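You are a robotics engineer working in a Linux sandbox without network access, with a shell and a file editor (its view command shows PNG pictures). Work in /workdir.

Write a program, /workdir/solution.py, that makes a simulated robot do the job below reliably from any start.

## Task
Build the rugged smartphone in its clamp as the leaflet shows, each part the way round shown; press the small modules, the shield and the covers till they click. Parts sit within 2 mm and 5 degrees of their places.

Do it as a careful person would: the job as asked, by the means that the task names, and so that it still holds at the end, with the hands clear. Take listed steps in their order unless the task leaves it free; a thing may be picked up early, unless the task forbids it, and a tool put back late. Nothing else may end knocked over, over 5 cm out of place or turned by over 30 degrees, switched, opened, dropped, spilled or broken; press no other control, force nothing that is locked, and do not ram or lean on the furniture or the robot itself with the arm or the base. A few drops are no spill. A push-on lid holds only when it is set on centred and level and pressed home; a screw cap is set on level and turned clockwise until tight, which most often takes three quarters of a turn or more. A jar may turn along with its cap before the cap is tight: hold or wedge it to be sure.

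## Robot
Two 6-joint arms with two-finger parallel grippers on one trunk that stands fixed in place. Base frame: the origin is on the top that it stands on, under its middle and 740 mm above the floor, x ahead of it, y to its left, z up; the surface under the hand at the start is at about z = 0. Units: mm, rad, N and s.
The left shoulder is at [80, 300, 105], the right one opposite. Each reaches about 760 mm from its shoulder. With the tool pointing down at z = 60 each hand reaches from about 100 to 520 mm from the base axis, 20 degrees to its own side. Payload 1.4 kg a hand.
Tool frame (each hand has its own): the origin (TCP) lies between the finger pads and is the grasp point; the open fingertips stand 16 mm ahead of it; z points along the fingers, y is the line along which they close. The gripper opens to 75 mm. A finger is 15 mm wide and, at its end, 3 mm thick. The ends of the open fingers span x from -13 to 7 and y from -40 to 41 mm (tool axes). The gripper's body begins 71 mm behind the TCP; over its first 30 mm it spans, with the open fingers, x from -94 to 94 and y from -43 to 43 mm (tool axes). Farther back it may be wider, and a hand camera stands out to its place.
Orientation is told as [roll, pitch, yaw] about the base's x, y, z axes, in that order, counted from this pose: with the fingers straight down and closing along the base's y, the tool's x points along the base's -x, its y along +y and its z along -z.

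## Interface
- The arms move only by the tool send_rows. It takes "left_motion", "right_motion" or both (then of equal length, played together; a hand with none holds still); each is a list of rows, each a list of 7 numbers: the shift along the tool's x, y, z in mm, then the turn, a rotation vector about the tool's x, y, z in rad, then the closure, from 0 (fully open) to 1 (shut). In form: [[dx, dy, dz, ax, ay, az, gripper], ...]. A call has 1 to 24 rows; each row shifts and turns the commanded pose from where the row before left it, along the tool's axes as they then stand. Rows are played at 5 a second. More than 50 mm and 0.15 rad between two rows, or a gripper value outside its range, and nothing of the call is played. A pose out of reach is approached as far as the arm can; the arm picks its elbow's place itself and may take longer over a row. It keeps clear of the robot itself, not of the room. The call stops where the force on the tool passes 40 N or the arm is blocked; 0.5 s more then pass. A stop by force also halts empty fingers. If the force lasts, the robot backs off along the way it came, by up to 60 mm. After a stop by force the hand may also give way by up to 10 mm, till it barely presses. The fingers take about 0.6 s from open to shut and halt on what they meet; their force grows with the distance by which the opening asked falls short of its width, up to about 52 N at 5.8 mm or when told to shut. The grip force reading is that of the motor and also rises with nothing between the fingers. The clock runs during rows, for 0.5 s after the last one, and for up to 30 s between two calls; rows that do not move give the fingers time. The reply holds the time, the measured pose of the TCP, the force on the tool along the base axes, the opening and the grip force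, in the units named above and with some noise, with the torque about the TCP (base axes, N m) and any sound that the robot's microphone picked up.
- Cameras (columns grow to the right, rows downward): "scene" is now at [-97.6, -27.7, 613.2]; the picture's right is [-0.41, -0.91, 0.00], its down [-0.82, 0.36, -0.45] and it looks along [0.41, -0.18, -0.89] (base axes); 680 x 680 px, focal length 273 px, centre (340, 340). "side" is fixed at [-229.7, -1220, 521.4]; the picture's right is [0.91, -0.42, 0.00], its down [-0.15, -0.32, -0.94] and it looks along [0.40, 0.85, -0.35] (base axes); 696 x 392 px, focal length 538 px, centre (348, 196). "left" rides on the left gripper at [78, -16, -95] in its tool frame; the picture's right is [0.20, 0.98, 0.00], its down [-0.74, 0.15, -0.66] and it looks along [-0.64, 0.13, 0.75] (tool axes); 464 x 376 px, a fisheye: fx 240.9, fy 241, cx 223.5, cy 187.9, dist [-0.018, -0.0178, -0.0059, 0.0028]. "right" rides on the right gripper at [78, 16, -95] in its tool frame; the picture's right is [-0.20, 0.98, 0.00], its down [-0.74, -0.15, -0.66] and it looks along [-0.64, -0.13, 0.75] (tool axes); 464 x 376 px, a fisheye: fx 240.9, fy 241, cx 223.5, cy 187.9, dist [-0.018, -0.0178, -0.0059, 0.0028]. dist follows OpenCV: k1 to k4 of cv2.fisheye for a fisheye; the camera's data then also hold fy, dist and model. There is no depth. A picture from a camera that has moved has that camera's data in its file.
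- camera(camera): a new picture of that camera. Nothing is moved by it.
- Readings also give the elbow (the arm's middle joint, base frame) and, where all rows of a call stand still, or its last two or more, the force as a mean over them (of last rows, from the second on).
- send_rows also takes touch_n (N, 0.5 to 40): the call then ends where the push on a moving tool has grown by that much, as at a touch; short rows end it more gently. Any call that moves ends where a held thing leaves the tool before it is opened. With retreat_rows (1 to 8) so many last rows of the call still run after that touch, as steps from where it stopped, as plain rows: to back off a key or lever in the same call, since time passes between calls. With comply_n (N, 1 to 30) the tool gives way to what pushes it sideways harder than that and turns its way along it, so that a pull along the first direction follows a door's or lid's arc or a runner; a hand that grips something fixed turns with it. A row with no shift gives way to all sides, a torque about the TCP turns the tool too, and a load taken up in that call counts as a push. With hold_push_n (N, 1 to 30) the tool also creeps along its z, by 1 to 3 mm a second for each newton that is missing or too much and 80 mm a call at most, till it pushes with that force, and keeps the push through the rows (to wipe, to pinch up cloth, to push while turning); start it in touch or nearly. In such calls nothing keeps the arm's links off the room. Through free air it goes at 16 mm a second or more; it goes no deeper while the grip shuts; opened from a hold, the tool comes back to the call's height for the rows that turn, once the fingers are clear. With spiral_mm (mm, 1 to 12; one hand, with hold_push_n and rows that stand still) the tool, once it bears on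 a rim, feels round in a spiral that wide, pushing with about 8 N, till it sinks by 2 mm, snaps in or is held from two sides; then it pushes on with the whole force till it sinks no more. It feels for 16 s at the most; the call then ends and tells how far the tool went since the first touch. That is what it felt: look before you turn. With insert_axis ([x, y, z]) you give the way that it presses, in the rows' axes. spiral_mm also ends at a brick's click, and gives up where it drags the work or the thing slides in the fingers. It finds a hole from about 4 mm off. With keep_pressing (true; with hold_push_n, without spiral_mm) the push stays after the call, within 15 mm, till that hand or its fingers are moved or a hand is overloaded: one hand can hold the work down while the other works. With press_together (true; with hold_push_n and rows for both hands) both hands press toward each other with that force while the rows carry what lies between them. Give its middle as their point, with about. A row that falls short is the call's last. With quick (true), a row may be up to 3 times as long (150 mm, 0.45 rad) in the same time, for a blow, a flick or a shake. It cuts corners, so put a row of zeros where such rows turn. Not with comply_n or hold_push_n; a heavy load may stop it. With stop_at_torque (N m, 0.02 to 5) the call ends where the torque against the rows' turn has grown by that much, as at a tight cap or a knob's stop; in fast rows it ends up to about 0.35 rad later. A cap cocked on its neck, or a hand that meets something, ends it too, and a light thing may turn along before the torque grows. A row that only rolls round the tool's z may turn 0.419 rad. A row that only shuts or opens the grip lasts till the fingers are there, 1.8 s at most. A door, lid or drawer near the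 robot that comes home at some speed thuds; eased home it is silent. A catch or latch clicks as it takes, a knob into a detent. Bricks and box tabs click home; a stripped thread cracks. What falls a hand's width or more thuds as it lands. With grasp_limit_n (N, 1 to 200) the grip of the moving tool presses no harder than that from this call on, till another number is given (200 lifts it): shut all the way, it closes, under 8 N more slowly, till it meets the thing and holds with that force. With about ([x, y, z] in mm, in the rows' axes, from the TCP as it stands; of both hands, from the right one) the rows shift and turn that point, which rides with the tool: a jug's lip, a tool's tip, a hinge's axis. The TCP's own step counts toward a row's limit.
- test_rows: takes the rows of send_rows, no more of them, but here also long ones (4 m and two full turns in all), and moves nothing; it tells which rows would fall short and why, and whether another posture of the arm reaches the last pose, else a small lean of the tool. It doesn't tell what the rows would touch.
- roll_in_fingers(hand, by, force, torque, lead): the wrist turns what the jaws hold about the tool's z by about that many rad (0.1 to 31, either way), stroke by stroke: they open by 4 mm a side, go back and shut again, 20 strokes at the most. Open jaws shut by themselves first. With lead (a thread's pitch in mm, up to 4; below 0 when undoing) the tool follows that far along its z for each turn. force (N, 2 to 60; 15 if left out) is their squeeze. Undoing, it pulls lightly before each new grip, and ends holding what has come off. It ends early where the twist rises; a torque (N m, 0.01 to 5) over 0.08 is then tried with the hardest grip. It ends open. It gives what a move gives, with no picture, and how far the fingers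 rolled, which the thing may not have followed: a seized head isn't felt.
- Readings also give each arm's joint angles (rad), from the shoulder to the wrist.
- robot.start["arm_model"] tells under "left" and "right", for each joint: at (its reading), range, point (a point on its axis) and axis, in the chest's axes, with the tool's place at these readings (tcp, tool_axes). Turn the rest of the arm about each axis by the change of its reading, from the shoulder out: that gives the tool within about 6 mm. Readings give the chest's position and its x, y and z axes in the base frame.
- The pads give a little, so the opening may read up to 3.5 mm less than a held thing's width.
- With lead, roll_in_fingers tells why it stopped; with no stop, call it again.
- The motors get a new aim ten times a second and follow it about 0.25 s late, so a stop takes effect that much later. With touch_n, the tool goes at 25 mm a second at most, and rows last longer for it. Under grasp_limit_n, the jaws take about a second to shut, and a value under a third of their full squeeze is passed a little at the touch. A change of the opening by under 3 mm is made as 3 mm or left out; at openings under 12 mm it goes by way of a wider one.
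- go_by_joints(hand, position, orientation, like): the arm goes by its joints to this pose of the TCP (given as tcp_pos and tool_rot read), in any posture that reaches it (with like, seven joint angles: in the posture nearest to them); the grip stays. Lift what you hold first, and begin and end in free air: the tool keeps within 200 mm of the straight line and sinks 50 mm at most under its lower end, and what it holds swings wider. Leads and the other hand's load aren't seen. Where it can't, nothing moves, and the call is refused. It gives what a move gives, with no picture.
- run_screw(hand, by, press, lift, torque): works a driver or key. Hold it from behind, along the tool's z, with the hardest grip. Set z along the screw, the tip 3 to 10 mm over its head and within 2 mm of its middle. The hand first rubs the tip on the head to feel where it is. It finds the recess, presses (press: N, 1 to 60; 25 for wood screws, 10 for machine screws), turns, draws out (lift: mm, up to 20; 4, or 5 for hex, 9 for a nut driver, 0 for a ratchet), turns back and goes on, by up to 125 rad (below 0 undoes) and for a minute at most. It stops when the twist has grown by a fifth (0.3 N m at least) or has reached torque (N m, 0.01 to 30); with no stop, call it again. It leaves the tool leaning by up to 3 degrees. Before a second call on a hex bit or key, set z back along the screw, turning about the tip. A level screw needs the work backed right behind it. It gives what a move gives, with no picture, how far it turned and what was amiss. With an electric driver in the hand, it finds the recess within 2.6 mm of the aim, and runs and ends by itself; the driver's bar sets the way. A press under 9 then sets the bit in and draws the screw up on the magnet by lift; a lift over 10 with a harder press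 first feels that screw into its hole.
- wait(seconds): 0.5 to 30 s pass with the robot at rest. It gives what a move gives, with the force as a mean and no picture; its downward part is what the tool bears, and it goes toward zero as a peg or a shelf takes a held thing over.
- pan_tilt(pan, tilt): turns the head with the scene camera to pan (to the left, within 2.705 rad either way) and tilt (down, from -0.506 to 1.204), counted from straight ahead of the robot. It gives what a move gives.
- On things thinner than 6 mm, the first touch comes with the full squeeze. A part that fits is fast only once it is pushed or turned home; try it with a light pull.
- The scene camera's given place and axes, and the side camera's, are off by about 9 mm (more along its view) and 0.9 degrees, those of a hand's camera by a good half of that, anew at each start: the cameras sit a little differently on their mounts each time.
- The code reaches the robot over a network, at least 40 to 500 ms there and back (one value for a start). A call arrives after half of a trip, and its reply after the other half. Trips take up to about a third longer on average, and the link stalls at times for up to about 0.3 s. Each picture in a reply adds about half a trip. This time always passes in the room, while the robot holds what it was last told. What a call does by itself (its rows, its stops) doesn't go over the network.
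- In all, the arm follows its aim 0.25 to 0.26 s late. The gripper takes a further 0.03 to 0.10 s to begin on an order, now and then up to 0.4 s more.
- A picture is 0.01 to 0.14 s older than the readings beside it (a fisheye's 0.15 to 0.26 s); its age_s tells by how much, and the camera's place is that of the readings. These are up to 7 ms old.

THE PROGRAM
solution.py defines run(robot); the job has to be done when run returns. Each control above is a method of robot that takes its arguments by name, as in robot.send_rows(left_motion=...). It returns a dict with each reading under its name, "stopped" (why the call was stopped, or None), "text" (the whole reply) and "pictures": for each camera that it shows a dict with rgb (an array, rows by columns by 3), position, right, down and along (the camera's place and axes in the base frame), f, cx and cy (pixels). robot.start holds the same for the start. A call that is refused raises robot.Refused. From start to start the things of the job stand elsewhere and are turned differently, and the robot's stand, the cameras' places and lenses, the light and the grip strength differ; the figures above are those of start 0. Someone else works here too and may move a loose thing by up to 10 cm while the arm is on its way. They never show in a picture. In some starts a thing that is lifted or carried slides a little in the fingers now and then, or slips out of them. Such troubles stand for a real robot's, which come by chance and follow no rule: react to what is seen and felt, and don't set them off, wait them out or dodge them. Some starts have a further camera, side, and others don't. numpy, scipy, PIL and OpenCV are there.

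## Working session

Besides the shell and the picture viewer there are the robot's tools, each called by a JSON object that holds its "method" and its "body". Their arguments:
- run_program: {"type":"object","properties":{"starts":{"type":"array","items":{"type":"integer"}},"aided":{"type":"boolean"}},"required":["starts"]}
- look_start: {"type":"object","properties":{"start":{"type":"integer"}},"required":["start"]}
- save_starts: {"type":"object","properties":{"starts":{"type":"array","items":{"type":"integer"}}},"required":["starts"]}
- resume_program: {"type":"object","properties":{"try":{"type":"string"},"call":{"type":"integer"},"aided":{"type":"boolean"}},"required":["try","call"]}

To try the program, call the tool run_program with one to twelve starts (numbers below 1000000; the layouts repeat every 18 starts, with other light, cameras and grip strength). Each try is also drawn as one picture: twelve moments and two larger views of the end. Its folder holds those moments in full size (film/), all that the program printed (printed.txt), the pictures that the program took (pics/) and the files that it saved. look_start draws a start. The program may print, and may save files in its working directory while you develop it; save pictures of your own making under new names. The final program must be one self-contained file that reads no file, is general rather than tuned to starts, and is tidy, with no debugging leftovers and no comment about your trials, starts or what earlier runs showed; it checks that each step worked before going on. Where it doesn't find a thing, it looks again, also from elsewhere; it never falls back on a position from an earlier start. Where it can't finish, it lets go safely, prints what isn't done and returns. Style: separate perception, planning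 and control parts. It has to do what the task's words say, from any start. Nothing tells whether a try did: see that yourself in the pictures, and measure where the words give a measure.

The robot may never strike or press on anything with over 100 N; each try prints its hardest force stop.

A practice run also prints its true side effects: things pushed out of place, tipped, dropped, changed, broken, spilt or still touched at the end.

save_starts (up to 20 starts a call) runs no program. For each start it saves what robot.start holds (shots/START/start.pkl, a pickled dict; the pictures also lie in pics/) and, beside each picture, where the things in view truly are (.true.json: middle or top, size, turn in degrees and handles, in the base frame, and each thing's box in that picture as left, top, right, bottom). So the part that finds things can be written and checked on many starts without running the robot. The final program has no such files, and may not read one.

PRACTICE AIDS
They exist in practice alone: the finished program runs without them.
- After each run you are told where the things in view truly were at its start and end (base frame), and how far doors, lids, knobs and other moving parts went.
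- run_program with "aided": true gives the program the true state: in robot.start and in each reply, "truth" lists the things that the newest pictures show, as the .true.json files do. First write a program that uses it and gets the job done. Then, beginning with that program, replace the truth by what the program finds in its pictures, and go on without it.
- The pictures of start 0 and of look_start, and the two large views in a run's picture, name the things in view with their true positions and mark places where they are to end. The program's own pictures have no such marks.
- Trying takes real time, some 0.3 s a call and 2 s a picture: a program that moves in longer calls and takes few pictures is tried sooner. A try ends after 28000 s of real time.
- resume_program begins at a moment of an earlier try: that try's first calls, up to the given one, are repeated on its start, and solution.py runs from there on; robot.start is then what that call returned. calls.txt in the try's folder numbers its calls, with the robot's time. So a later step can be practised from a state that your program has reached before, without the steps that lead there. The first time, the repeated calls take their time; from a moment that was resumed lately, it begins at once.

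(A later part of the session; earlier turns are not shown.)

```bash
cd /workdir && cat src/g_plan.py
```

```text
# ======================================================================================
# Planning: what is in the way, how to take a part, and how to get there
# ======================================================================================

TIP = np.array([1.5, 0.0, 16.0])
TIP_HALF_WIDTH = 5.0
TRAVEL_HEIGHT = 62.0
PICK_PLAY = 6.0
TILTS = (0.0, -0.12, -0.24, -0.36, -0.48, -0.62, 0.15, 0.3, 0.45)
FINGER_POINTS = np.array([section[corner] + across * (section[corner + 1] - section[corner])
                          for section in [FINGER[i] + share * (FINGER[i + 1] - FINGER[i])
                                          for i, shares in ((0, (0, 0.2, 0.45, 0.7)), (1, (0, 0.3, 0.6, 1))) for share in shares]
                          for corner in (0, 2) for across in (0, 0.5, 1)]
                         + [(x, y, TIP[2]) for x in (-3.5, 1.5, 6.5) for y in (0, 2.6)])
BODY_POINTS = np.array([(-52, 0, -108), (0, 0, -108), (58, 0, -105), (-44, 0, -145)])
BODY_CORNERS = np.array([(x, y, -71) for x in (-94, 20) for y in (-43, 0, 43)])


def tip_of(tool):
    return moved(tool, TIP)


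def tool_at(tip, yaw, tilt=0.0):
    """The tool with its fingertips at a point; a tilt below zero lowers the camera's side."""
    return pose(tip, rotation((0, 0, yaw)) @ rotation((0, tilt, 0)) @ DOWN) @ pose(-TIP)


def parked(hand):
    side = 1 if hand == "left" else -1
    return tool_at((266, side * 441, 120), side * 0.6)


class Hold:
    """One way of holding a part: tool is the tool's pose in the part's frame."""

    def __init__(self, hand, grip, quarter, tilt):
        self.hand, self.tilt, self.side = hand, tilt, (hand, grip[0], quarter)
        _, x, y, self.width, self.height = grip
        self.tool = tool_at((x, y, self.height + TIP_HALF_WIDTH * abs(np.sin(tilt))), quarter * np.pi / 2, tilt)

    def centred(self, in_tool):
        """A part's pose in the tool's frame, once the shutting fingers have squared and centred it."""
        middle = moved(in_tool, tip_of(self.tool))
        turn = np.cross(in_tool[:3, :3] @ self.tool[:3, 1], (0, 1, 0))
        return shifted(screw(turn, middle, 1.0) @ in_tool, (0, -middle[1], 0))


def holds_of(grips):
    return [Hold(hand, grip, quarter, tilt) for hand in HANDS for grip in grips
            for quarter in ((1, 3) if grip[0] == "x" else (0, 2)) for tilt in TILTS]


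class Room:
    """Everything that a hand has to keep clear of while the other is parked, as boxes with margins."""

    def __init__(self, world, hand, without=None):
        self.world, self.hand, self.chain = world, hand, world.chains[hand]
        boxes = [(pose((0, 0, 400)), (22, 22, 400), 12), (pose(), (45, 45, 25), 4)]
        if world.leaflet is not None:
            phone, sheet = world.where("phone"), world.leaflet @ pose(axes=rotation((0, LEAFLET_LEAN, 0)))
            boxes += [(sheet @ pose((90, 0, LEAFLET_HEIGHT / 2 - 20)), (90, LEAFLET_WIDTH / 2 + 3, LEAFLET_HEIGHT / 2 + 20), 7),
                      (world.leaflet @ pose((96, 0, 0)), (96, LEAFLET_WIDTH / 2, 5), 4),
                      (phone, (123, 43.5, 7), 2.5), (phone @ pose((114, 0, 0)), (10, 9, 23), 2)]
            boxes += [(phone @ pose((side * 89, 0, 0)), (7, 27, 18), 0.5) for side in (1, -1)]
            boxes += [(phone @ pose((side * 80.75, 0, 0)), (1.5, 39, 22), 0) for side in (1, -1)]
            boxes += [(phone @ pose((0, side * 37.55, 0)), (82, 1.5, 22), 0) for side in (1, -1)]
        for name in world.things():
            if name in PARTS and name != without and world.holder[name] not in HANDS:
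                place = world.where(name)
                boxes += [(place @ pose((points.min(0) + points.max(0)) / 2), np.ptp(points, axis=0) / 2, 0 if world.holder[name] else 2)
                          for points, _, _ in SOLIDS[name] if np.ptp(points[:, 2]) > 0.5]
        for arm, chain in world.chains.items():
            foot = pose(chain.points[0] * (1, 1, 0))
            boxes += [(foot, (38, 100, 8), 4), (foot, (36, 36, 145), 3)]
            if arm != hand:
                tool, joints, _ = chain.forward(chain.solve(parked(arm)))
                boxes += [(pose(centre), (42, 42, 42), 15)
                          for centre in np.vstack([self._arm_points(joints, 1), moved(tool, BODY_POINTS), tool[:3, 3]])]
        self.frames = np.array([inverse(box[0])[:3] for box in boxes])
        self.halves, self.margins = np.array([box[1] for box in boxes]), np.array([box[2] for box in boxes])

    @staticmethod
    def _arm_points(joints, first):
        return np.array([joints[i] + share * (joints[i + 1] - joints[i]) for i in range(first, 3) for share in (0.33, 0.67, 1)]
                        + [joints[4]])

    def distance(self, points, radii=0.0):
        """How far balls are from the nearest box, beyond its margin."""
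        outside = np.abs(self.frames[:, :, :3] @ points.T + self.frames[:, :, 3:]) - self.halves[:, :, None]
        distance = np.linalg.norm(np.maximum(outside, 0), axis=1) + np.minimum(outside.max(1), 0)
        return (distance - self.margins[:, None] - radii).min(0)

    def around_fingers(self, tool, gap):
        finger = FINGER_POINTS + (0, gap / 2, 0)
        return self.distance(moved(tool, np.vstack([finger, finger * (1, -1, 1)]))).min()

    def around_arm(self, tool, margin=0.04):
        """The room around the gripper's body and the arm; below zero also if the pose is out of reach."""
        angles = self.world.angles_for(self.hand, tool)
        if self.chain.margin(angles) < margin:
            return -50.0
        joints = self.chain.forward(angles)[1]
        balls = np.vstack([moved(tool, BODY_POINTS), self._arm_points(joints, 2)[1:]])
        upper_arm = joints[1] + np.linspace(0, 0.6, 4)[:, None] * (joints[2] - joints[1])
        own = np.linalg.norm(balls[:4, None] - upper_arm, axis=2).min() - 80
        return min(self.distance(balls, 42).min(), self.distance(moved(tool, BODY_CORNERS), 5).min(), own, balls[:, 2].min() - 50)

    def eased(self, tool, margin=0.06):
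        """The pose, leaning about the fingertips as far as the wrist needs."""
        for _ in range(8):
            angles = self.world.angles_for(self.hand, tool)
            excess = 0.15 if angles is None else angles[3] - self.chain.limits[3, 1] + margin
            if excess <= 0:
                break
            tip = tip_of(tool)
            tool = screw(unit(np.cross(tip - self.chain.points[0], UP)), tip, min(excess + 0.005, 0.3)) @ tool
        return tool

    def _leg(self, start, end):
        """Poses along a straight line between two poses, kept off the arm's own foot."""
        foot = self.chain.points[0] * (1, 1, 0)
        tips, facing = [tip_of(start) - foot, tip_of(end) - foot], []
        for tip, tool in zip(tips, (start, end)):
            local = rotation((0, 0, -np.arctan2(tip[1], tip[0]))) @ tool[:3, :3] @ DOWN
            yaw = np.arctan2(local[1, 0] - local[0, 1], local[0, 0] + local[1, 1])
            facing.append(np.r_[yaw, rotation_vector(local @ rotation((0, 0, -yaw)))])
        radii = [np.hypot(*tip[:2]) for tip in tips]
        count = int(max(np.linalg.norm(tips[1] - tips[0]) / 35, np.abs(facing[1] - facing[0]).max() / 0.14)) + 1
        poses = []
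        for share in np.arange(1, count + 1) / count:
            tip, turn = tips[0] + share * (tips[1] - tips[0]), facing[0] + share * (facing[1] - facing[0])
            least = min(radii[0] + 900 * share, radii[1] + 900 * (1 - share), 240, max(radii))
            tip[:2] *= max(1, least / np.hypot(*tip[:2]))
            axes = rotation((0, 0, np.arctan2(tip[1], tip[0]))) @ rotation(turn[1:]) @ rotation((0, 0, turn[0])) @ DOWN
            poses.append(self.eased(pose(tip + foot, axes) @ pose(-TIP), 0.06 if share < 1 else 0.02))
        return poses

    def route(self, start, end, gap):
        """Poses from one pose to another: up, across by the way with the most room, and down."""
        high = [self.eased(shifted(tool, UP * max(TRAVEL_HEIGHT - tip_of(tool)[2], 0))) for tool in (start, end)]
        foot, best = self.chain.points[0] * (1, 1, 0), None
        stops = [None] + [tool_at(foot + (radius * np.cos(heading), radius * np.sin(heading), TRAVEL_HEIGHT + 15), heading)
                          for radius in (270, 210, 330) for heading in (0, -0.5, 0.5, -0.9, 0.9)]
        for stop in stops:
            poses = self._leg(*high) if stop is None else self._leg(high[0], stop) + self._leg(stop, high[1])
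            room = min(min(self.around_arm(tool, 0.0), self.around_fingers(tool, gap)) for tool in poses)
            if best is None or room > best[0] + 1:
                best = room, poses
            if room > 0:
                break
        rise = [self.eased(shifted(start, UP * lift), 0.02) for lift in (12, 25) if lift < tip_of(high[0])[2] - tip_of(start)[2]]
        return rise + high[:1] + best[1] + [end]

    def cost(self, tool, gap, slack=0.0):
        """How awkward it is to work at a pose; infinite if it can't be done."""
        if any(hand == self.hand and np.all(np.less(apart(tool, other), (8, 0.1))) for hand, other in self.world.barred):
            return np.inf
        arm = self.around_arm(tool, 0.07 - 0.015 * slack)
        fingers = self.around_fingers(tool, gap) if arm > -2 * slack else -np.inf
        if fingers < -slack or self.around_arm(self.eased(shifted(tool, UP * (TRAVEL_HEIGHT - tip_of(tool)[2])))) < -2 * slack:
            return np.inf
        angles, tilt = self.world.angles_for(self.hand, tool), np.arccos(min(-tool[2, 2], 1.0))
        return (3 * tilt ** 2 + 0.3 * tilt + 2 * max(0.15 - self.chain.margin(angles), 0) + 0.25 * max(2.5 - fingers, 0)
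                + 0.02 * max(10 - arm, 0) + 2.5 * max(1.1 - self.chain.bend(angles), 0) ** 2)


class Move:
    """A hold, and where the part goes with it: a place in the phone's frame, or a spot on the table."""

    def __init__(self, part, hold, place=None, spot=None):
        self.part, self.hold, self.place, self.spot = part, hold, place, spot


class Planner:
    """Chooses holds, spots on the table and points of view."""

    def __init__(self, world):
        self.world, self.setbacks, self.views = world, collections.Counter(), []
        self.cells = grid(330, 840, 30, 0).reshape(-1, 3) + (330, 0, 0)
        reach = np.min([np.hypot(*(self.cells - chain.points[0])[:, :2].T) for chain in world.chains.values()], 0)
        self.cells = self.cells[(reach > 70) & (reach < 600)]

    def _rooms(self, part):
        return {hand: Room(self.world, hand, part.name) for hand in HANDS}

    def _takings(self, part, rooms, holds):
        """The costs of the holds with which a part can be taken from where it lies."""
        lying, play = levelled(self.world.where(part.name)), 2 if self.world.holder[part.name] else PICK_PLAY
        for slack in (0.0, 1.5):
            costs = {hold: rooms[hold.hand].cost(lying @ hold.tool, hold.width + play, slack) for hold in holds}
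            costs = {hold: cost + 0.4 * self.setbacks[part.name, hold.side] for hold, cost in costs.items() if cost < np.inf}
            if costs:
                break
        return costs

    def _seatings(self, part, rooms, holds):
        """For each hold with which a part can go into the phone, the cost and the place."""
        phone, found = self.world.where("phone"), {}
        for slack in (0.0, 1.0):
            for hold, place in itertools.product(holds, part.places):
                cost = 1.5 * rooms[hold.hand].cost(phone @ place @ hold.tool, hold.width, slack)
                if cost < found.get(hold, (np.inf,))[0]:
                    found[hold] = cost, place
            if found:
                break
        return {hold: (cost + 0.4 * self.setbacks[part.name, hold.side], place) for hold, (cost, place) in found.items()}

    @staticmethod
    def _best_few(costs):
        best = {}
        for hold in sorted(costs, key=costs.get):
            best.setdefault(hold.side, hold)
        return {hold: costs[hold] for hold in list(best.values())[:4]}

    def _detour(self, part, rooms, takings, seatings):
        """The cost of the best way by a free spot on the table, the hold that takes the part there, and the spot."""
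        takings, seatings = self._best_few(takings), self._best_few(seatings)
        spots = grid(170, 480, 30, 0).reshape(-1, 3) + (290, 0, 0)
        spots = spots[rooms["left"].distance(spots + 4 * UP) > part.radius + 14]
        effort = sum(np.linalg.norm(spots - self.world.where(name)[:3, 3], axis=1) for name in (part.name, "phone")) / 1500
        for hand in {next(iter(holds)).hand for holds in (takings, seatings) if holds}:
            effort += np.maximum(np.abs(np.hypot(*(spots - self.world.chains[hand].points[0])[:, :2].T) - 290) - 50, 0) / 200
        best = np.inf, None, None
        for rank, index in enumerate(np.argsort(effort)[:60]):
            for yaw in np.arange(12) * np.pi / 6:
                spot = flat_pose(*spots[index, :2], yaw)
                there, hold = min(((cost + rooms[hold.hand].cost(spot @ hold.tool, hold.width + 2 * PICK_PLAY), hold)
                                   for hold, cost in takings.items()), key=lambda item: item[0])
                if there < best[0]:
                    there += min((cost + rooms[each.hand].cost(spot @ each.tool, each.width + 2 * PICK_PLAY)
                                  for each, cost in seatings.items()), default=0)
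                    best = min(best, (there, hold, spot), key=lambda item: item[0])
            if best[0] < min(takings.values()) + min(seatings.values(), default=0) + 0.2 + 0.05 * rank:
                break
        return best

    def next_move(self, part):
        """The next move toward a part's place; None if there is none."""
        rooms, holds = self._rooms(part), holds_of(part.grips)
        takings, seatings = self._takings(part, rooms, holds), self._seatings(part, rooms, holds)
        if not takings:
            return self._clearing(part)
        direct = {hold: takings[hold] + seatings[hold][0] for hold in takings if hold in seatings}
        hold, seating_costs = min(direct, key=direct.get, default=None), {hold: cost for hold, (cost, _) in seatings.items()}
        toll = 0.7 * (1 + self.setbacks[part.name, "detour"])
        if seatings and direct.get(hold, np.inf) > min(takings.values()) + min(seating_costs.values()) + toll:
            cost, carrying, spot = self._detour(part, rooms, takings, seating_costs)
            NOTE("detour", cost, direct.get(hold))
            if cost + toll < direct.get(hold, np.inf):
                return Move(part, carrying, spot=spot)
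        NOTE("direct", direct.get(hold))
        return hold and Move(part, hold, place=seatings[hold][1])

    def _clearing(self, part):
        """A move that takes a neighbour out of the way of a part."""
        world = self.world
        gaps = {other: apart(world.where(other.name), world.where(part.name))[0] - other.radius - part.radius
                for other in PARTS.values() if other is not part and other.name in world.things() and not world.holder[other.name]}
        for other in sorted(gaps, key=gaps.get):
            rooms = self._rooms(other)
            takings = self._takings(other, rooms, holds_of(other.grips)) if gaps[other] < 25 else None
            _, hold, spot = self._detour(other, rooms, takings, {}) if takings else (0, None, None)
            if hold:
                return Move(other, hold, spot=spot)
        return None

    def spot_for(self, part, hold):
        """A free spot for a part that is in the hand; None if there is none."""
        rooms = self._rooms(part)
        seatings = {each: cost for each, (cost, _) in self._seatings(part, rooms, holds_of(part.grips)).items()}
        return self._detour(part, rooms, {hold: 0.0}, seatings)[2]

    def pressing(self, part, working):
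        """The hold with which shut fingertips press on a part's top; None if there is none."""
        _, x, y, _, _ = part.grips[0]
        rooms, lying = self._rooms(part), levelled(self.world.where(part.name))
        costs = {hold: rooms[hold.hand].cost(lying @ hold.tool, 0, 0.5) + 0.5 * (hold.hand != working)
                 + 0.1 * apart(lying @ hold.tool, self.world.where(hold.hand))[1] + 0.3 * self.setbacks[part.name, "press", hold.side]
                 for hold in holds_of([(axis, x, y, 0, part.size[2]) for axis in "xy"])}
        hold = min(costs, key=costs.get)
        return hold if costs[hold] < np.inf else None

    def phone_views(self, hand):
        """Poses from which a hand's camera sees the phone from several sides."""
        phone, foot = self.world.where("phone")[:3, 3] * (1, 1, 0), self.world.chains[hand].points[0] * (1, 1, 0)
        for turn, ahead, height, tilt in ((0, 20, 105, 0), (0.9, 6, 75, 0), (-0.9, 6, 75, 0), (0, 0, 60, -0.3)):
            yaw = np.arctan2(*(phone - foot)[1::-1]) + turn
            span = phone + ahead * np.array([np.cos(yaw), np.sin(yaw), 0]) - foot
            yield tool_at(foot + unit(span) * min(np.linalg.norm(span), 480) + height * UP, yaw, tilt)

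    def prepare_views(self, lenses, scenery):
        """Work out which cells of the table the cameras show from the poses that the hands can take."""
        for hand in HANDS:
            room, mount, lens = Room(self.world, hand), self.world.values[hand, "mount"], lenses[hand]
            foot, fingers = room.chain.points[0] * (1, 1, 0), (Shape(finger_solids(0)), inverse(mount))
            for radius, heading, turn in itertools.product((190, 280, 370, 440), np.arange(-100, 101, 25) * DEG, (0, -1.1, 1.1, -1.9, 1.9)):
                tool = room.eased(tool_at(foot + (radius * np.cos(heading), radius * np.sin(heading), 110), heading + turn))
                if min(room.around_arm(tool), room.around_fingers(tool, 0)) > 8:
                    camera = inverse(tool @ mount)
                    cells = moved(camera, self.cells)
                    shown = lens.inside(lens.project(cells), 30) & (np.linalg.norm(cells, axis=1) < 350)
                    shown &= ~hidden([fingers] + [(shape, camera @ place) for shape, place in scenery], cells)
                    self.views.append((hand, tool, shown))

    def search_views(self, centre, spread, working):
        """Hands and poses that show the table around a point; each place comes up again from elsewhere."""
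        interest, views = np.exp(-np.hypot(*(self.cells - centre)[:, :2].T) / spread) + 0.002, list(self.views)
        while views:
            tips = {hand: tip_of(self.world.where(hand)) for hand in HANDS}
            worth = [interest[shown].sum() * (1 if hand == working else 0.5) / (600 + np.linalg.norm(tip_of(tool) - tips[hand]))
                     for hand, tool, shown in views]
            working, tool, shown = views.pop(int(np.argmax(worth)))
            interest[shown] *= 0.08
            yield working, tool
```

```bash
cd /workdir && cat src/f_sight.py src/e_find.py
```

```text
# ======================================================================================
# Perception: taking pictures, and measuring the things in them
# ======================================================================================


def on_table(shift, turn):
    """The spread of a thing that lies flat on the table."""
    return np.array([shift, shift, 0.05, 1e-4, 1e-4, turn])


class Sight:
    """Takes pictures and tells the world what they show."""

    def __init__(self, robot, world):
        self.robot, self.world, self.finger_shapes, self.scenery = robot, world, {}, []

    def take(self, camera):
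        return Picture(self.robot.camera(camera=camera)["pictures"][camera], camera)

    def shape(self, name):
        if name not in HANDS:
            return SHAPES[name]
        gap = round(self.world.gaps[name], 1)
        if gap not in self.finger_shapes:
            self.finger_shapes[gap] = Shape(finger_solids(gap), outline_only=True)
        return self.finger_shapes[gap]

    def in_front(self, picture, name, placement=None, slack=0.0):
        """The other things, in the camera's frame, that may show beside or before this one."""
        camera = inverse(self.world.camera(picture)[0])
        placement = camera @ self.world.where(name) if placement is None else placement
        radius = np.linalg.norm(self.shape(name).corners, axis=1).max() + slack
        bodies = []
        for other in self.world.things() + [picture.camera] * (picture.camera in HANDS):
            place = camera @ self.world.where(other)
            reach = radius / np.linalg.norm(placement[:3, 3]) + (
                np.linalg.norm(self.shape(other).corners, axis=1).max() / np.linalg.norm(place[:3, 3]))
            if other != name and np.linalg.norm(unit(place[:3, 3]) - unit(placement[:3, 3])) < reach:
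                bodies.append((self.shape(other), place))
        return bodies

    def _noise(self, picture, name, placement):
        """The errors that remain in a fit because a shape is not quite like the real thing.

        On the phone, whose edges get mixed up with a part's own, the part's distance and lean are less sure."""
        eye = inverse(placement)[:3, 3]
        distance, size = np.linalg.norm(eye), np.ptp(self.shape(name).corners[:, :2], axis=0).mean()
        blur, vague = 0.12 * distance / picture.focal[0], 0.002
        if name in PARTS and 10 < (self.world.camera(picture)[0] @ placement)[2, 3] < PARTS[name].places[0][2, 3] + 9:
            vague = 0.016 if PARTS[name].lid else 0.005
        noise = np.diag([blur ** 2] * 3 + [(2 * blur / size) ** 2 + vague ** 2] * 2 + [(2 * blur / size) ** 2])
        noise[:3, :3] += np.outer(eye, eye) * ((2.5 * blur / size) ** 2 + vague ** 2)
        return noise

    def fit(self, picture, name, play=np.zeros(6)):
        """The best fit of a thing near where it is expected; play is the spread by which it may have moved since."""
        expected, covariance = self.world.expect(picture, name)
        covariance = covariance + np.diag(np.square(play))
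        guess, spread, shape = expected, covariance, self.shape(name)
        pixel, size = np.linalg.norm(guess[:3, 3]) / picture.focal[0], np.ptp(shape.corners, axis=0)
        radius, turn = 3 * np.sqrt(np.trace(spread[:3, :3])), 3 * np.sqrt(spread[5, 5])
        others = self.in_front(picture, name, guess, radius)
        if name not in HANDS and max(radius, turn * size.max() / 2) > 5 * pixel:
            cell = max(1.2 * pixel, size.max() / 90)
            step = min(2.5 * cell / size.max(), 0.2)
            turns = np.arange(-(turn // step), turn // step + 1) * step
            height = FLOOR if name == "phone" else size[2] - 1
            guess = search(picture, shape, guess, radius + 2 * cell, turns, cell, height, others)[0][1]
            spread = spread + np.diag(np.square([cell, cell, 0, 0, 0, step]))
        spread = spread + np.diag(np.square([0.3, 0.3, 0.3, 0.003, 0.003, 0.003]))
        if name in HANDS and radius > 8:
            tries = [Fit(picture, shape, shifted(guess, shift), 2 * spread, others, (10, 6, 4, 2, 1.5), 250)
                     for shift in itertools.product((-6, 0, 6), (-6, 0, 6), (-13, 0, 13))]
            guess = max(tries, key=lambda each: each.support).pose
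        fit = Fit(picture, shape, guess, 2 * spread, others, (4, 2, 1.5), 900 if name == "phone" else 500)
        for first in (8, 14, 22) if name == "phone" and radius > 10 else ():
            if fit.support < 0.58:
                reaches = [*np.geomspace(first, 4, first // 3), 3, 2, 1.5]
                fit = max(fit, Fit(picture, shape, guess, 2 * spread, others, reaches, 900), key=lambda each: each.support)
        error, covariance = to_twist(inverse(fit.pose) @ expected), covariance + self._noise(picture, name, fit.pose)
        weight = np.linalg.solve(np.eye(6) + fit.information @ covariance, fit.information)
        error -= np.linalg.solve(fit.information + np.linalg.inv(covariance), fit.pull)
        fit.surprise, fit.play, fit.blind = float(error @ weight @ error), play, radius > 10
        return fit

    def accept(self, picture, name, fit):
        if name not in HANDS:
            self.world.loosen(name, fit.play)
        self.world.update(lambda: self.world.camera(picture), name, fit.pose, fit.information, fit.pull,
                          self._noise(picture, name, fit.pose))

    def measure(self, picture, name, support=0.5):
        """Take in a thing's pose from a picture, if it is found where it is expected."""
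        fit = self.fit(picture, name)
        good = fit.support >= max(support, 0.42 * fit.blind) and fit.surprise <= 40 and fit.count >= 25
        TRACE(name, fit, good)
        if good:
            self.accept(picture, name, fit)
        return good

    def _locate(self, picture):
        """Measure the phone. It is not to be mistaken, so where a clear fit surprises, the arm is to blame."""
        fit = self.fit(picture, "phone")
        clear = fit.support > 0.55 and fit.count > 400
        TRACE("phone", fit, True)
        if clear and fit.surprise > 20:
            self.world.doubt(picture.camera, fit.surprise > 120)
        elif not clear and (fit.blind or fit.support < 0.4 or fit.surprise > 40 or fit.count < 25):
            return False
        self.accept(picture, "phone", fit)
        return True

    def shows(self, picture, name, within):
        place = self.world.expect(picture, name)[0][:3, 3]
        return np.linalg.norm(place) < within and place[2] > 0 and picture.inside(picture.project(place), 12)

    def likeness(self, picture, name):
        return Likeness(picture, SHAPES[name], self.world.expect(picture, name)[0], self.in_front(picture, name))

    def lay(self, name):
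        """Take it that a part which was let go has come to lie flat on the table."""
        place = self.world.where(name)
        self.world.set(name, flat_pose(*place[:2, 3], yaw_of(place)), on_table(2.5, 0.06))

    def _lay(self, picture, name, fit):
        """Start afresh with a part that was found lying on the table."""
        place = self.world.camera(picture)[0] @ fit.pose
        self.world.set(name, flat_pose(*place[:2, 3], yaw_of(place)), on_table(30, 0.3))
        self.accept(picture, name, fit)

    def _track(self, picture, name):
        """Measure a part that nothing should have moved; one that has gone from the table counts as lost."""
        expected = self.likeness(picture, name)
        if expected.shown < 0.5:
            return False
        if self.measure(picture, name, 0.58):
            return True
        if self.world.holder[name] is None and expected.shown > 0.9 and expected.filled < 0.35:
            NOTE("lost", name)
            self.world.lost.add(name)
        return False

    def _follow(self, picture, name, anew):
        """Measure a part in the hand or on the phone, which may have slid.

        The camera always sees a held part alike, so its pictures are only taken in when they show a change."""
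        world = self.world
        fit = still = self.fit(picture, name)
        TRACE(name, fit, True)
        for play in (world.play(name, 0.7, 0.04), world.play(name, 2.5, 0.2), np.repeat((1.5, 0.12), 3)):
            if fit.support < 0.75 or fit.surprise > 12:
                other = self.fit(picture, name, play)
                TRACE("  wider", other, True)
                if other.support > fit.support + 0.1 or other.support > fit.support - 0.05 and other.surprise < fit.surprise - 12:
                    fit = other
        if fit.support < (0.3 if fit is still else 0.4) or fit.surprise > 40 or fit.count < 25:
            return False
        if anew or fit is not still or world.holder[name] not in HANDS:
            NOTE("   taken", fit.play, to_twist(inverse(still.pose) @ fit.pose))
            self.accept(picture, name, fit)
        return True

    def _confirm(self, picture, name):
        """Measure a part on the table that was seen a moment ago, though the fingers may hide or shade it."""
        if self.measure(picture, name, 0.38):
            return True
        nudged = self.fit(picture, name, on_table(2.5, 0.12))
        TRACE("  nudged", nudged, True)
        if nudged.support > 0.58 and nudged.surprise <= 40:
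            self.accept(picture, name, nudged)
            return True
        shaded = self.fit(picture, name).surprise <= 40 and self.likeness(picture, name).filled > 0.8
        return shaded or self._inspect(picture, name)

    def _inspect(self, picture, name):
        """Measure a part on the table anew, whichever way round it lies."""
        part, (guess, spread) = PARTS[name], self.world.expect(picture, name)
        radius = 5 + 3 * np.sqrt(spread[0, 0] + spread[1, 1])
        fits = fits_near(part, picture, guess, radius, self.in_front(picture, name, guess, radius))
        fit = fits[0]
        NOTE("inspect", name, [(each.score, each.support, each.likeness.clean, each.likeness.shown) for each in fits], apart(fit.pose, guess))
        if fit.score < 0.12 or fit.support < 0.5 or fit.likeness.clean < (0.5 if part.lid else 0.75):
            self.world.lost.add(name)
            return False
        if np.any(np.greater(apart(fit.pose, guess), (4, 0.2))) or not self.measure(picture, name, 0.58):
            self._lay(picture, name, fit)
        return True

    def _discover(self, picture, seen):
        """Find parts in the patches on the table that nothing known explains."""
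        world, camera = self.world, self.world.camera(picture)[0]
        names = [name for name in world.things() if name in seen or name == "phone" or world.holder[name]] + [picture.camera]
        bodies = [(self.shape(name), inverse(camera) @ world.where(name)) for name in names]
        bodies += [(shape, inverse(camera) @ place) for shape, place in self.scenery]
        for point, width, colour in patches(picture, camera, bodies, 400):
            if point[0] < 0 or cast(bodies, unit(moved(inverse(camera), point[None])))[0].any():
                continue
            found = []
            for name, part in PARTS.items():
                if name not in seen and not world.holder.get(name) and may_be(part, picture, width, colour):
                    fit = fits_near(part, picture, inverse(camera) @ flat_pose(*point[:2]), 0.6 * part.radius, bodies)[0]
                    found.append((fit.score * fit.likeness.clean ** 2, name, fit))
            score, name, fit = max(found, key=lambda item: item[0], default=(0, None, None))
            if score > (0.25 if name in world.things() else 0.15) and fit.support > 0.58 and (
                    fit.likeness.clean > (0.65 if PARTS[name].lid else 0.86) and fit.likeness.shown > 0.85 and fit.likeness.free > 0.55):
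                if name not in world.things() or apart(camera @ fit.pose, world.where(name))[0] > 4:
                    NOTE("found", name, score, (camera @ fit.pose)[:2, 3], name in world.things())
                    self._lay(picture, name, fit)
                seen.add(name)
                bodies.append((SHAPES[name], fit.pose))

    def look(self, hand, focus=None, anew=False):
        """Take a picture with a hand's camera and measure all that it shows; gives the names of those things.

        focus is the part at work; with anew, it is measured afresh."""
        world, picture, seen = self.world, self.take(hand), set()
        NOTE("look", hand, focus)
        if self.shows(picture, "phone", 330) and self._locate(picture):
            seen.add("phone")
        if world.gaps[hand] > 3:
            self.measure(picture, hand, 0.3)
        if focus:
            if world.holder[focus]:
                found = self._follow(picture, focus, anew)
            else:
                found = self._inspect(picture, focus) if anew else self._confirm(picture, focus)
            seen |= {focus} if found else set()
        for name in world.things():
            if name in PARTS and name != focus and self.shows(picture, name, 230 if world.holder[name] else 380):
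                seen |= {name} if self._track(picture, name) else set()
        if self.scenery:
            self._discover(picture, seen)
        self.picture = picture
        return seen
# ======================================================================================
# Perception: finding things whose place is not known
# ======================================================================================

SHAPES = {name: Shape(solids) for name, solids in {**SOLIDS, "phone": phone_solids()}.items()}


def find_phone(picture, camera):
    """The likeness and the pose of the best match for the clamp in a view of the whole table."""
    cell, height, far = 2.5, 17.0, 3000.0
    points = grid(300, 550, cell, height) + (350, 0, 0)
    image, rays, found = picture.sample(picture.project(moved(inverse(camera), points))), unit(grid(80, 135, cell, -far)), []
    for yaw in np.arange(-110, -69, 4) * DEG:
        labels, colours = cast([(SHAPES["phone"], flat_pose(0, 0, yaw, -far - height))], rays)
        likeness = cv2.matchTemplate(image, cv2.GaussianBlur(picture.paint(colours)[labels], (0, 0), 0.8), cv2.TM_CCOEFF_NORMED)
        row, column = np.add(np.unravel_index(likeness.argmax(), likeness.shape), np.array(labels.shape) // 2)
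        found.append((float(likeness.max()), flat_pose(*points[row, column, :2], yaw)))
    return max(found, key=lambda item: item[0])


def find_leaflet(views, phone):
    """The pose of the middle of the leaflet's lower edge, from pictures with their camera poses."""
    half, along = LEAFLET_WIDTH / 2, np.linspace(0, 1, 30)[:, None]
    edges = [((0, -half, 0), (0, half, 0), (0, 0, 1)), ((0, half, 0), (0, half, 160), (0, -1, 0)), ((0, -half, 0), (0, -half, 160), (0, 1, 0))]
    outline = np.array([[start + along * np.subtract(end, start) + np.multiply(inward, offset) for start, end, inward in edges]
                        for offset in (2, 7, -2, -7)]).reshape(2, -1, 3) @ rotation((0, LEAFLET_LEAN, 0)).T
    best = flat_pose(*phone[:2, 3] + (170, 0))
    for shifts, turns in ((grid(110, 260, 10, 0), np.arange(-12, 13, 4)), (grid(12, 16, 2, 0), np.arange(-3, 4))):
        places, found = shifts.reshape(-1, 3) + best[:3, 3], []
        for yaw in yaw_of(best) + turns * DEG:
            contrast = np.zeros(len(places))
            for picture, camera in views:
                pixels = picture.project(moved(inverse(camera), places[:, None, None] + outline @ rotation((0, 0, yaw)).T))
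                paper = [np.minimum(cv2.remap(picture.foreign, np.float32(pixels[:, side]), None, cv2.INTER_LINEAR), 0.5) for side in (0, 1)]
                contrast += ((paper[0] - paper[1]) * picture.inside(pixels).all(1)).sum(1)
            found.append((contrast.max(), flat_pose(*places[contrast.argmax(), :2], yaw)))
        best = max(found, key=lambda item: item[0])[1]
    return best


def scenery(leaflet, chains):
    """Rough shapes of what stands fixed on the table, each with its pose."""
    sheet = prism(rectangle(3, LEAFLET_WIDTH, 1.5), 0, LEAFLET_HEIGHT) @ rotation((0, LEAFLET_LEAN, 0)).T
    foot = Shape([solid(rectangle(76, 200), 20, (50, 50, 50)), solid(square(72), 145, (50, 50, 50))])
    return [(Shape([(sheet, (220, 220, 215), 1.0), solid(rectangle(193, LEAFLET_WIDTH, 96.5), 4, (220, 220, 215))]), leaflet),
            (Shape([solid(circle(90), 25, (90, 90, 90)), solid(square(44), 600, (50, 50, 50))]), pose()),
            *[(foot, pose(chain.points[0] * (1, 1, 0))) for chain in chains.values()]]


def patches(picture, camera, bodies, within):
    """What lies on the table and is none of the bodies: the middle, the width and the colour of each patch."""
    foreign = picture.foreign > 0.22
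    pixels = np.argwhere(foreign)[:, ::-1]
    rays = picture.rays(pixels)
    distance = (camera[2, 3] - 4) / np.maximum(-rays @ camera[2, :3], 1e-3)
    near = (distance < within + 80) & picture.inside(pixels)
    known = np.zeros(foreign.shape, np.uint8)
    known[foreign] = ~near
    known[pixels[near, 1], pixels[near, 0]] = cast(bodies, rays[near])[0] > 0
    free = ndimage.binary_fill_holes(foreign & (cv2.dilate(known, np.ones((3, 3))) == 0))
    depth = cv2.GaussianBlur(cv2.distanceTransform(np.uint8(free), cv2.DIST_L2, 5), (0, 0), 0.8)
    found = []
    while depth.max() > 1.5 and len(found) < 30:
        row, column = np.unravel_index(depth.argmax(), depth.shape)
        radius, ray = float(depth[row, column]), picture.rays(np.array([column, row], float))
        distance = (camera[2, 3] - 4) / max(-ray @ camera[2, :3], 1e-3)
        disc = cv2.circle(np.zeros_like(known), (int(column), int(row)), int(radius), 1, -1)
        if distance < within:
            found.append((moved(camera, ray * distance), 2 * radius * distance / picture.focal[0], picture.rgb[disc > 0].mean(0)))
        cv2.circle(depth, (int(column), int(row)), int(1.8 * radius + 3), 0, -1)
    return found


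def mean_colour(part):
    """The colour of a part's middle, as seen from all around at a slant."""
    shape, half, colours = SHAPES[part.name], part.size[:2].min() / 2, []
    for quarter in range(4):
        placement = pose((0, 0, 300), rotation((0.75 * np.pi, 0, 0))) @ flat_pose(0, 0, quarter * np.pi / 2 + 0.4, -4)
        labels, paints = cast([(shape, placement)], unit(grid(0.8 * half, 0.8 * half, half / 8, 300)))
        colours.append(paints[labels[labels > 0]].mean(0))
    return np.mean(colours, 0)


MEAN_COLOURS = {name: mean_colour(part) for name, part in PARTS.items()}


class Likeness:
    """How a shape at a pose compares with a picture; each figure goes up to 1.

    shown: the share of it that nothing hides. filled: the share of that which isn't bare table. colours: how
    well its colours agree. free: the share of its outline with no known thing behind it; clean: of that, bare table."""

    def __init__(self, picture, shape, placement, others):
        corners = picture.project(moved(placement, shape.corners))
        low, high = corners.min(0), corners.max(0)
        cell, border = np.clip((high - low).mean() / 50, 0.5, 3), 3.5 + 0.04 * (high - low).mean()
        pixels = grid(*np.minimum((high - low) / 2 + border, 250), cell, 0)[..., :2] + (low + high) / 2
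        rays, inside = picture.rays(pixels), picture.inside(pixels)
        labels, colours = cast([(shape, placement)] + list(others), rays)
        whole, own = cast([(shape, placement)], rays)[0] > 0, (labels > 0) & (labels <= len(shape.planes)) & inside
        self.shown, self.filled, self.colours, self.free, self.clean = own.sum() / max(whole.sum(), 1), 1.0, 0.0, 0.0, 0.0
        if own.sum() < 12:
            return
        apart = ndimage.distance_transform_edt(~whole) * cell
        rim = (apart > 1.8) & (apart <= border)
        open_rim = rim & inside & (labels == 0)
        foreign = cv2.remap(picture.foreign, np.float32(pixels), None, cv2.INTER_LINEAR) > 0.25
        model = cv2.GaussianBlur(picture.paint(colours)[labels], (0, 0), np.hypot(0.9, 0.7) / cell)
        error = (log_colours(cv2.GaussianBlur(picture.sample(pixels), (0, 0), 0.7 / cell)) - log_colours(model))[own]
        gloss = np.clip(np.median(error[:, 0]), -0.6, 0.7)
        tolerance = 0.22 + 0.25 * np.linalg.norm(log_colours(model)[own][:, 1:], axis=1)
        misfit = ((error[:, 0] - gloss) / 0.35) ** 2 + ((gloss + 0.15) / 0.9) ** 2 + (error[:, 1:] ** 2).sum(1) / tolerance ** 2
        self.colours, self.filled = np.exp(-0.5 * misfit).mean(), foreign[own].mean()
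        self.free, self.clean = open_rim.sum() / rim.sum(), (open_rim & ~foreign).sum() / max(open_rim.sum(), 1)


def may_be(part, picture, width, colour):
    """Whether a patch has roughly the width and the colour of a part."""
    expected = log_colours(picture.paint(MEAN_COLOURS[part.name]))
    difference = log_colours(colour) - expected
    return (0.5 < width / (part.size[:2].min() + 0.3 * part.size[2]) < 1.4 and -1.2 < difference[0] < 1.4
            and np.hypot(*difference[1:]) < 0.45 + 0.4 * np.hypot(*expected[1:]))


def fits_near(part, picture, guess, radius, others, lean=0.01):
    """Fits of a part at any turn near a guess, each with its likeness; the best first."""
    shape, period = SHAPES[part.name], 2 * np.pi / part.turns
    cell = max(0.8 * np.linalg.norm(guess[:3, 3]) / picture.focal[0], part.radius / 20)
    count = int(period / min(1.8 * cell / part.radius, 0.26)) + 1
    turns = wrapped(np.arange(count) * period / count, period)
    best, fits = search(picture, shape, guess, radius + 3 * cell, turns, cell, part.size[2] / 2, others)[0][1], []
    for turn in (0, np.pi) if part.turns == 1 else (0,):
        fit = Fit(picture, shape, best @ flat_pose(0, 0, turn), [2 * cell, 2 * cell, 1 + 20 * lean, lean, lean, 0.15], others, limit=300)
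        fit.likeness = Likeness(picture, shape, fit.pose, others)
        fit.score = fit.support * fit.likeness.colours * np.sqrt(fit.likeness.filled)
        fits.append(fit)
    return sorted(fits, key=lambda each: -each.score)
```

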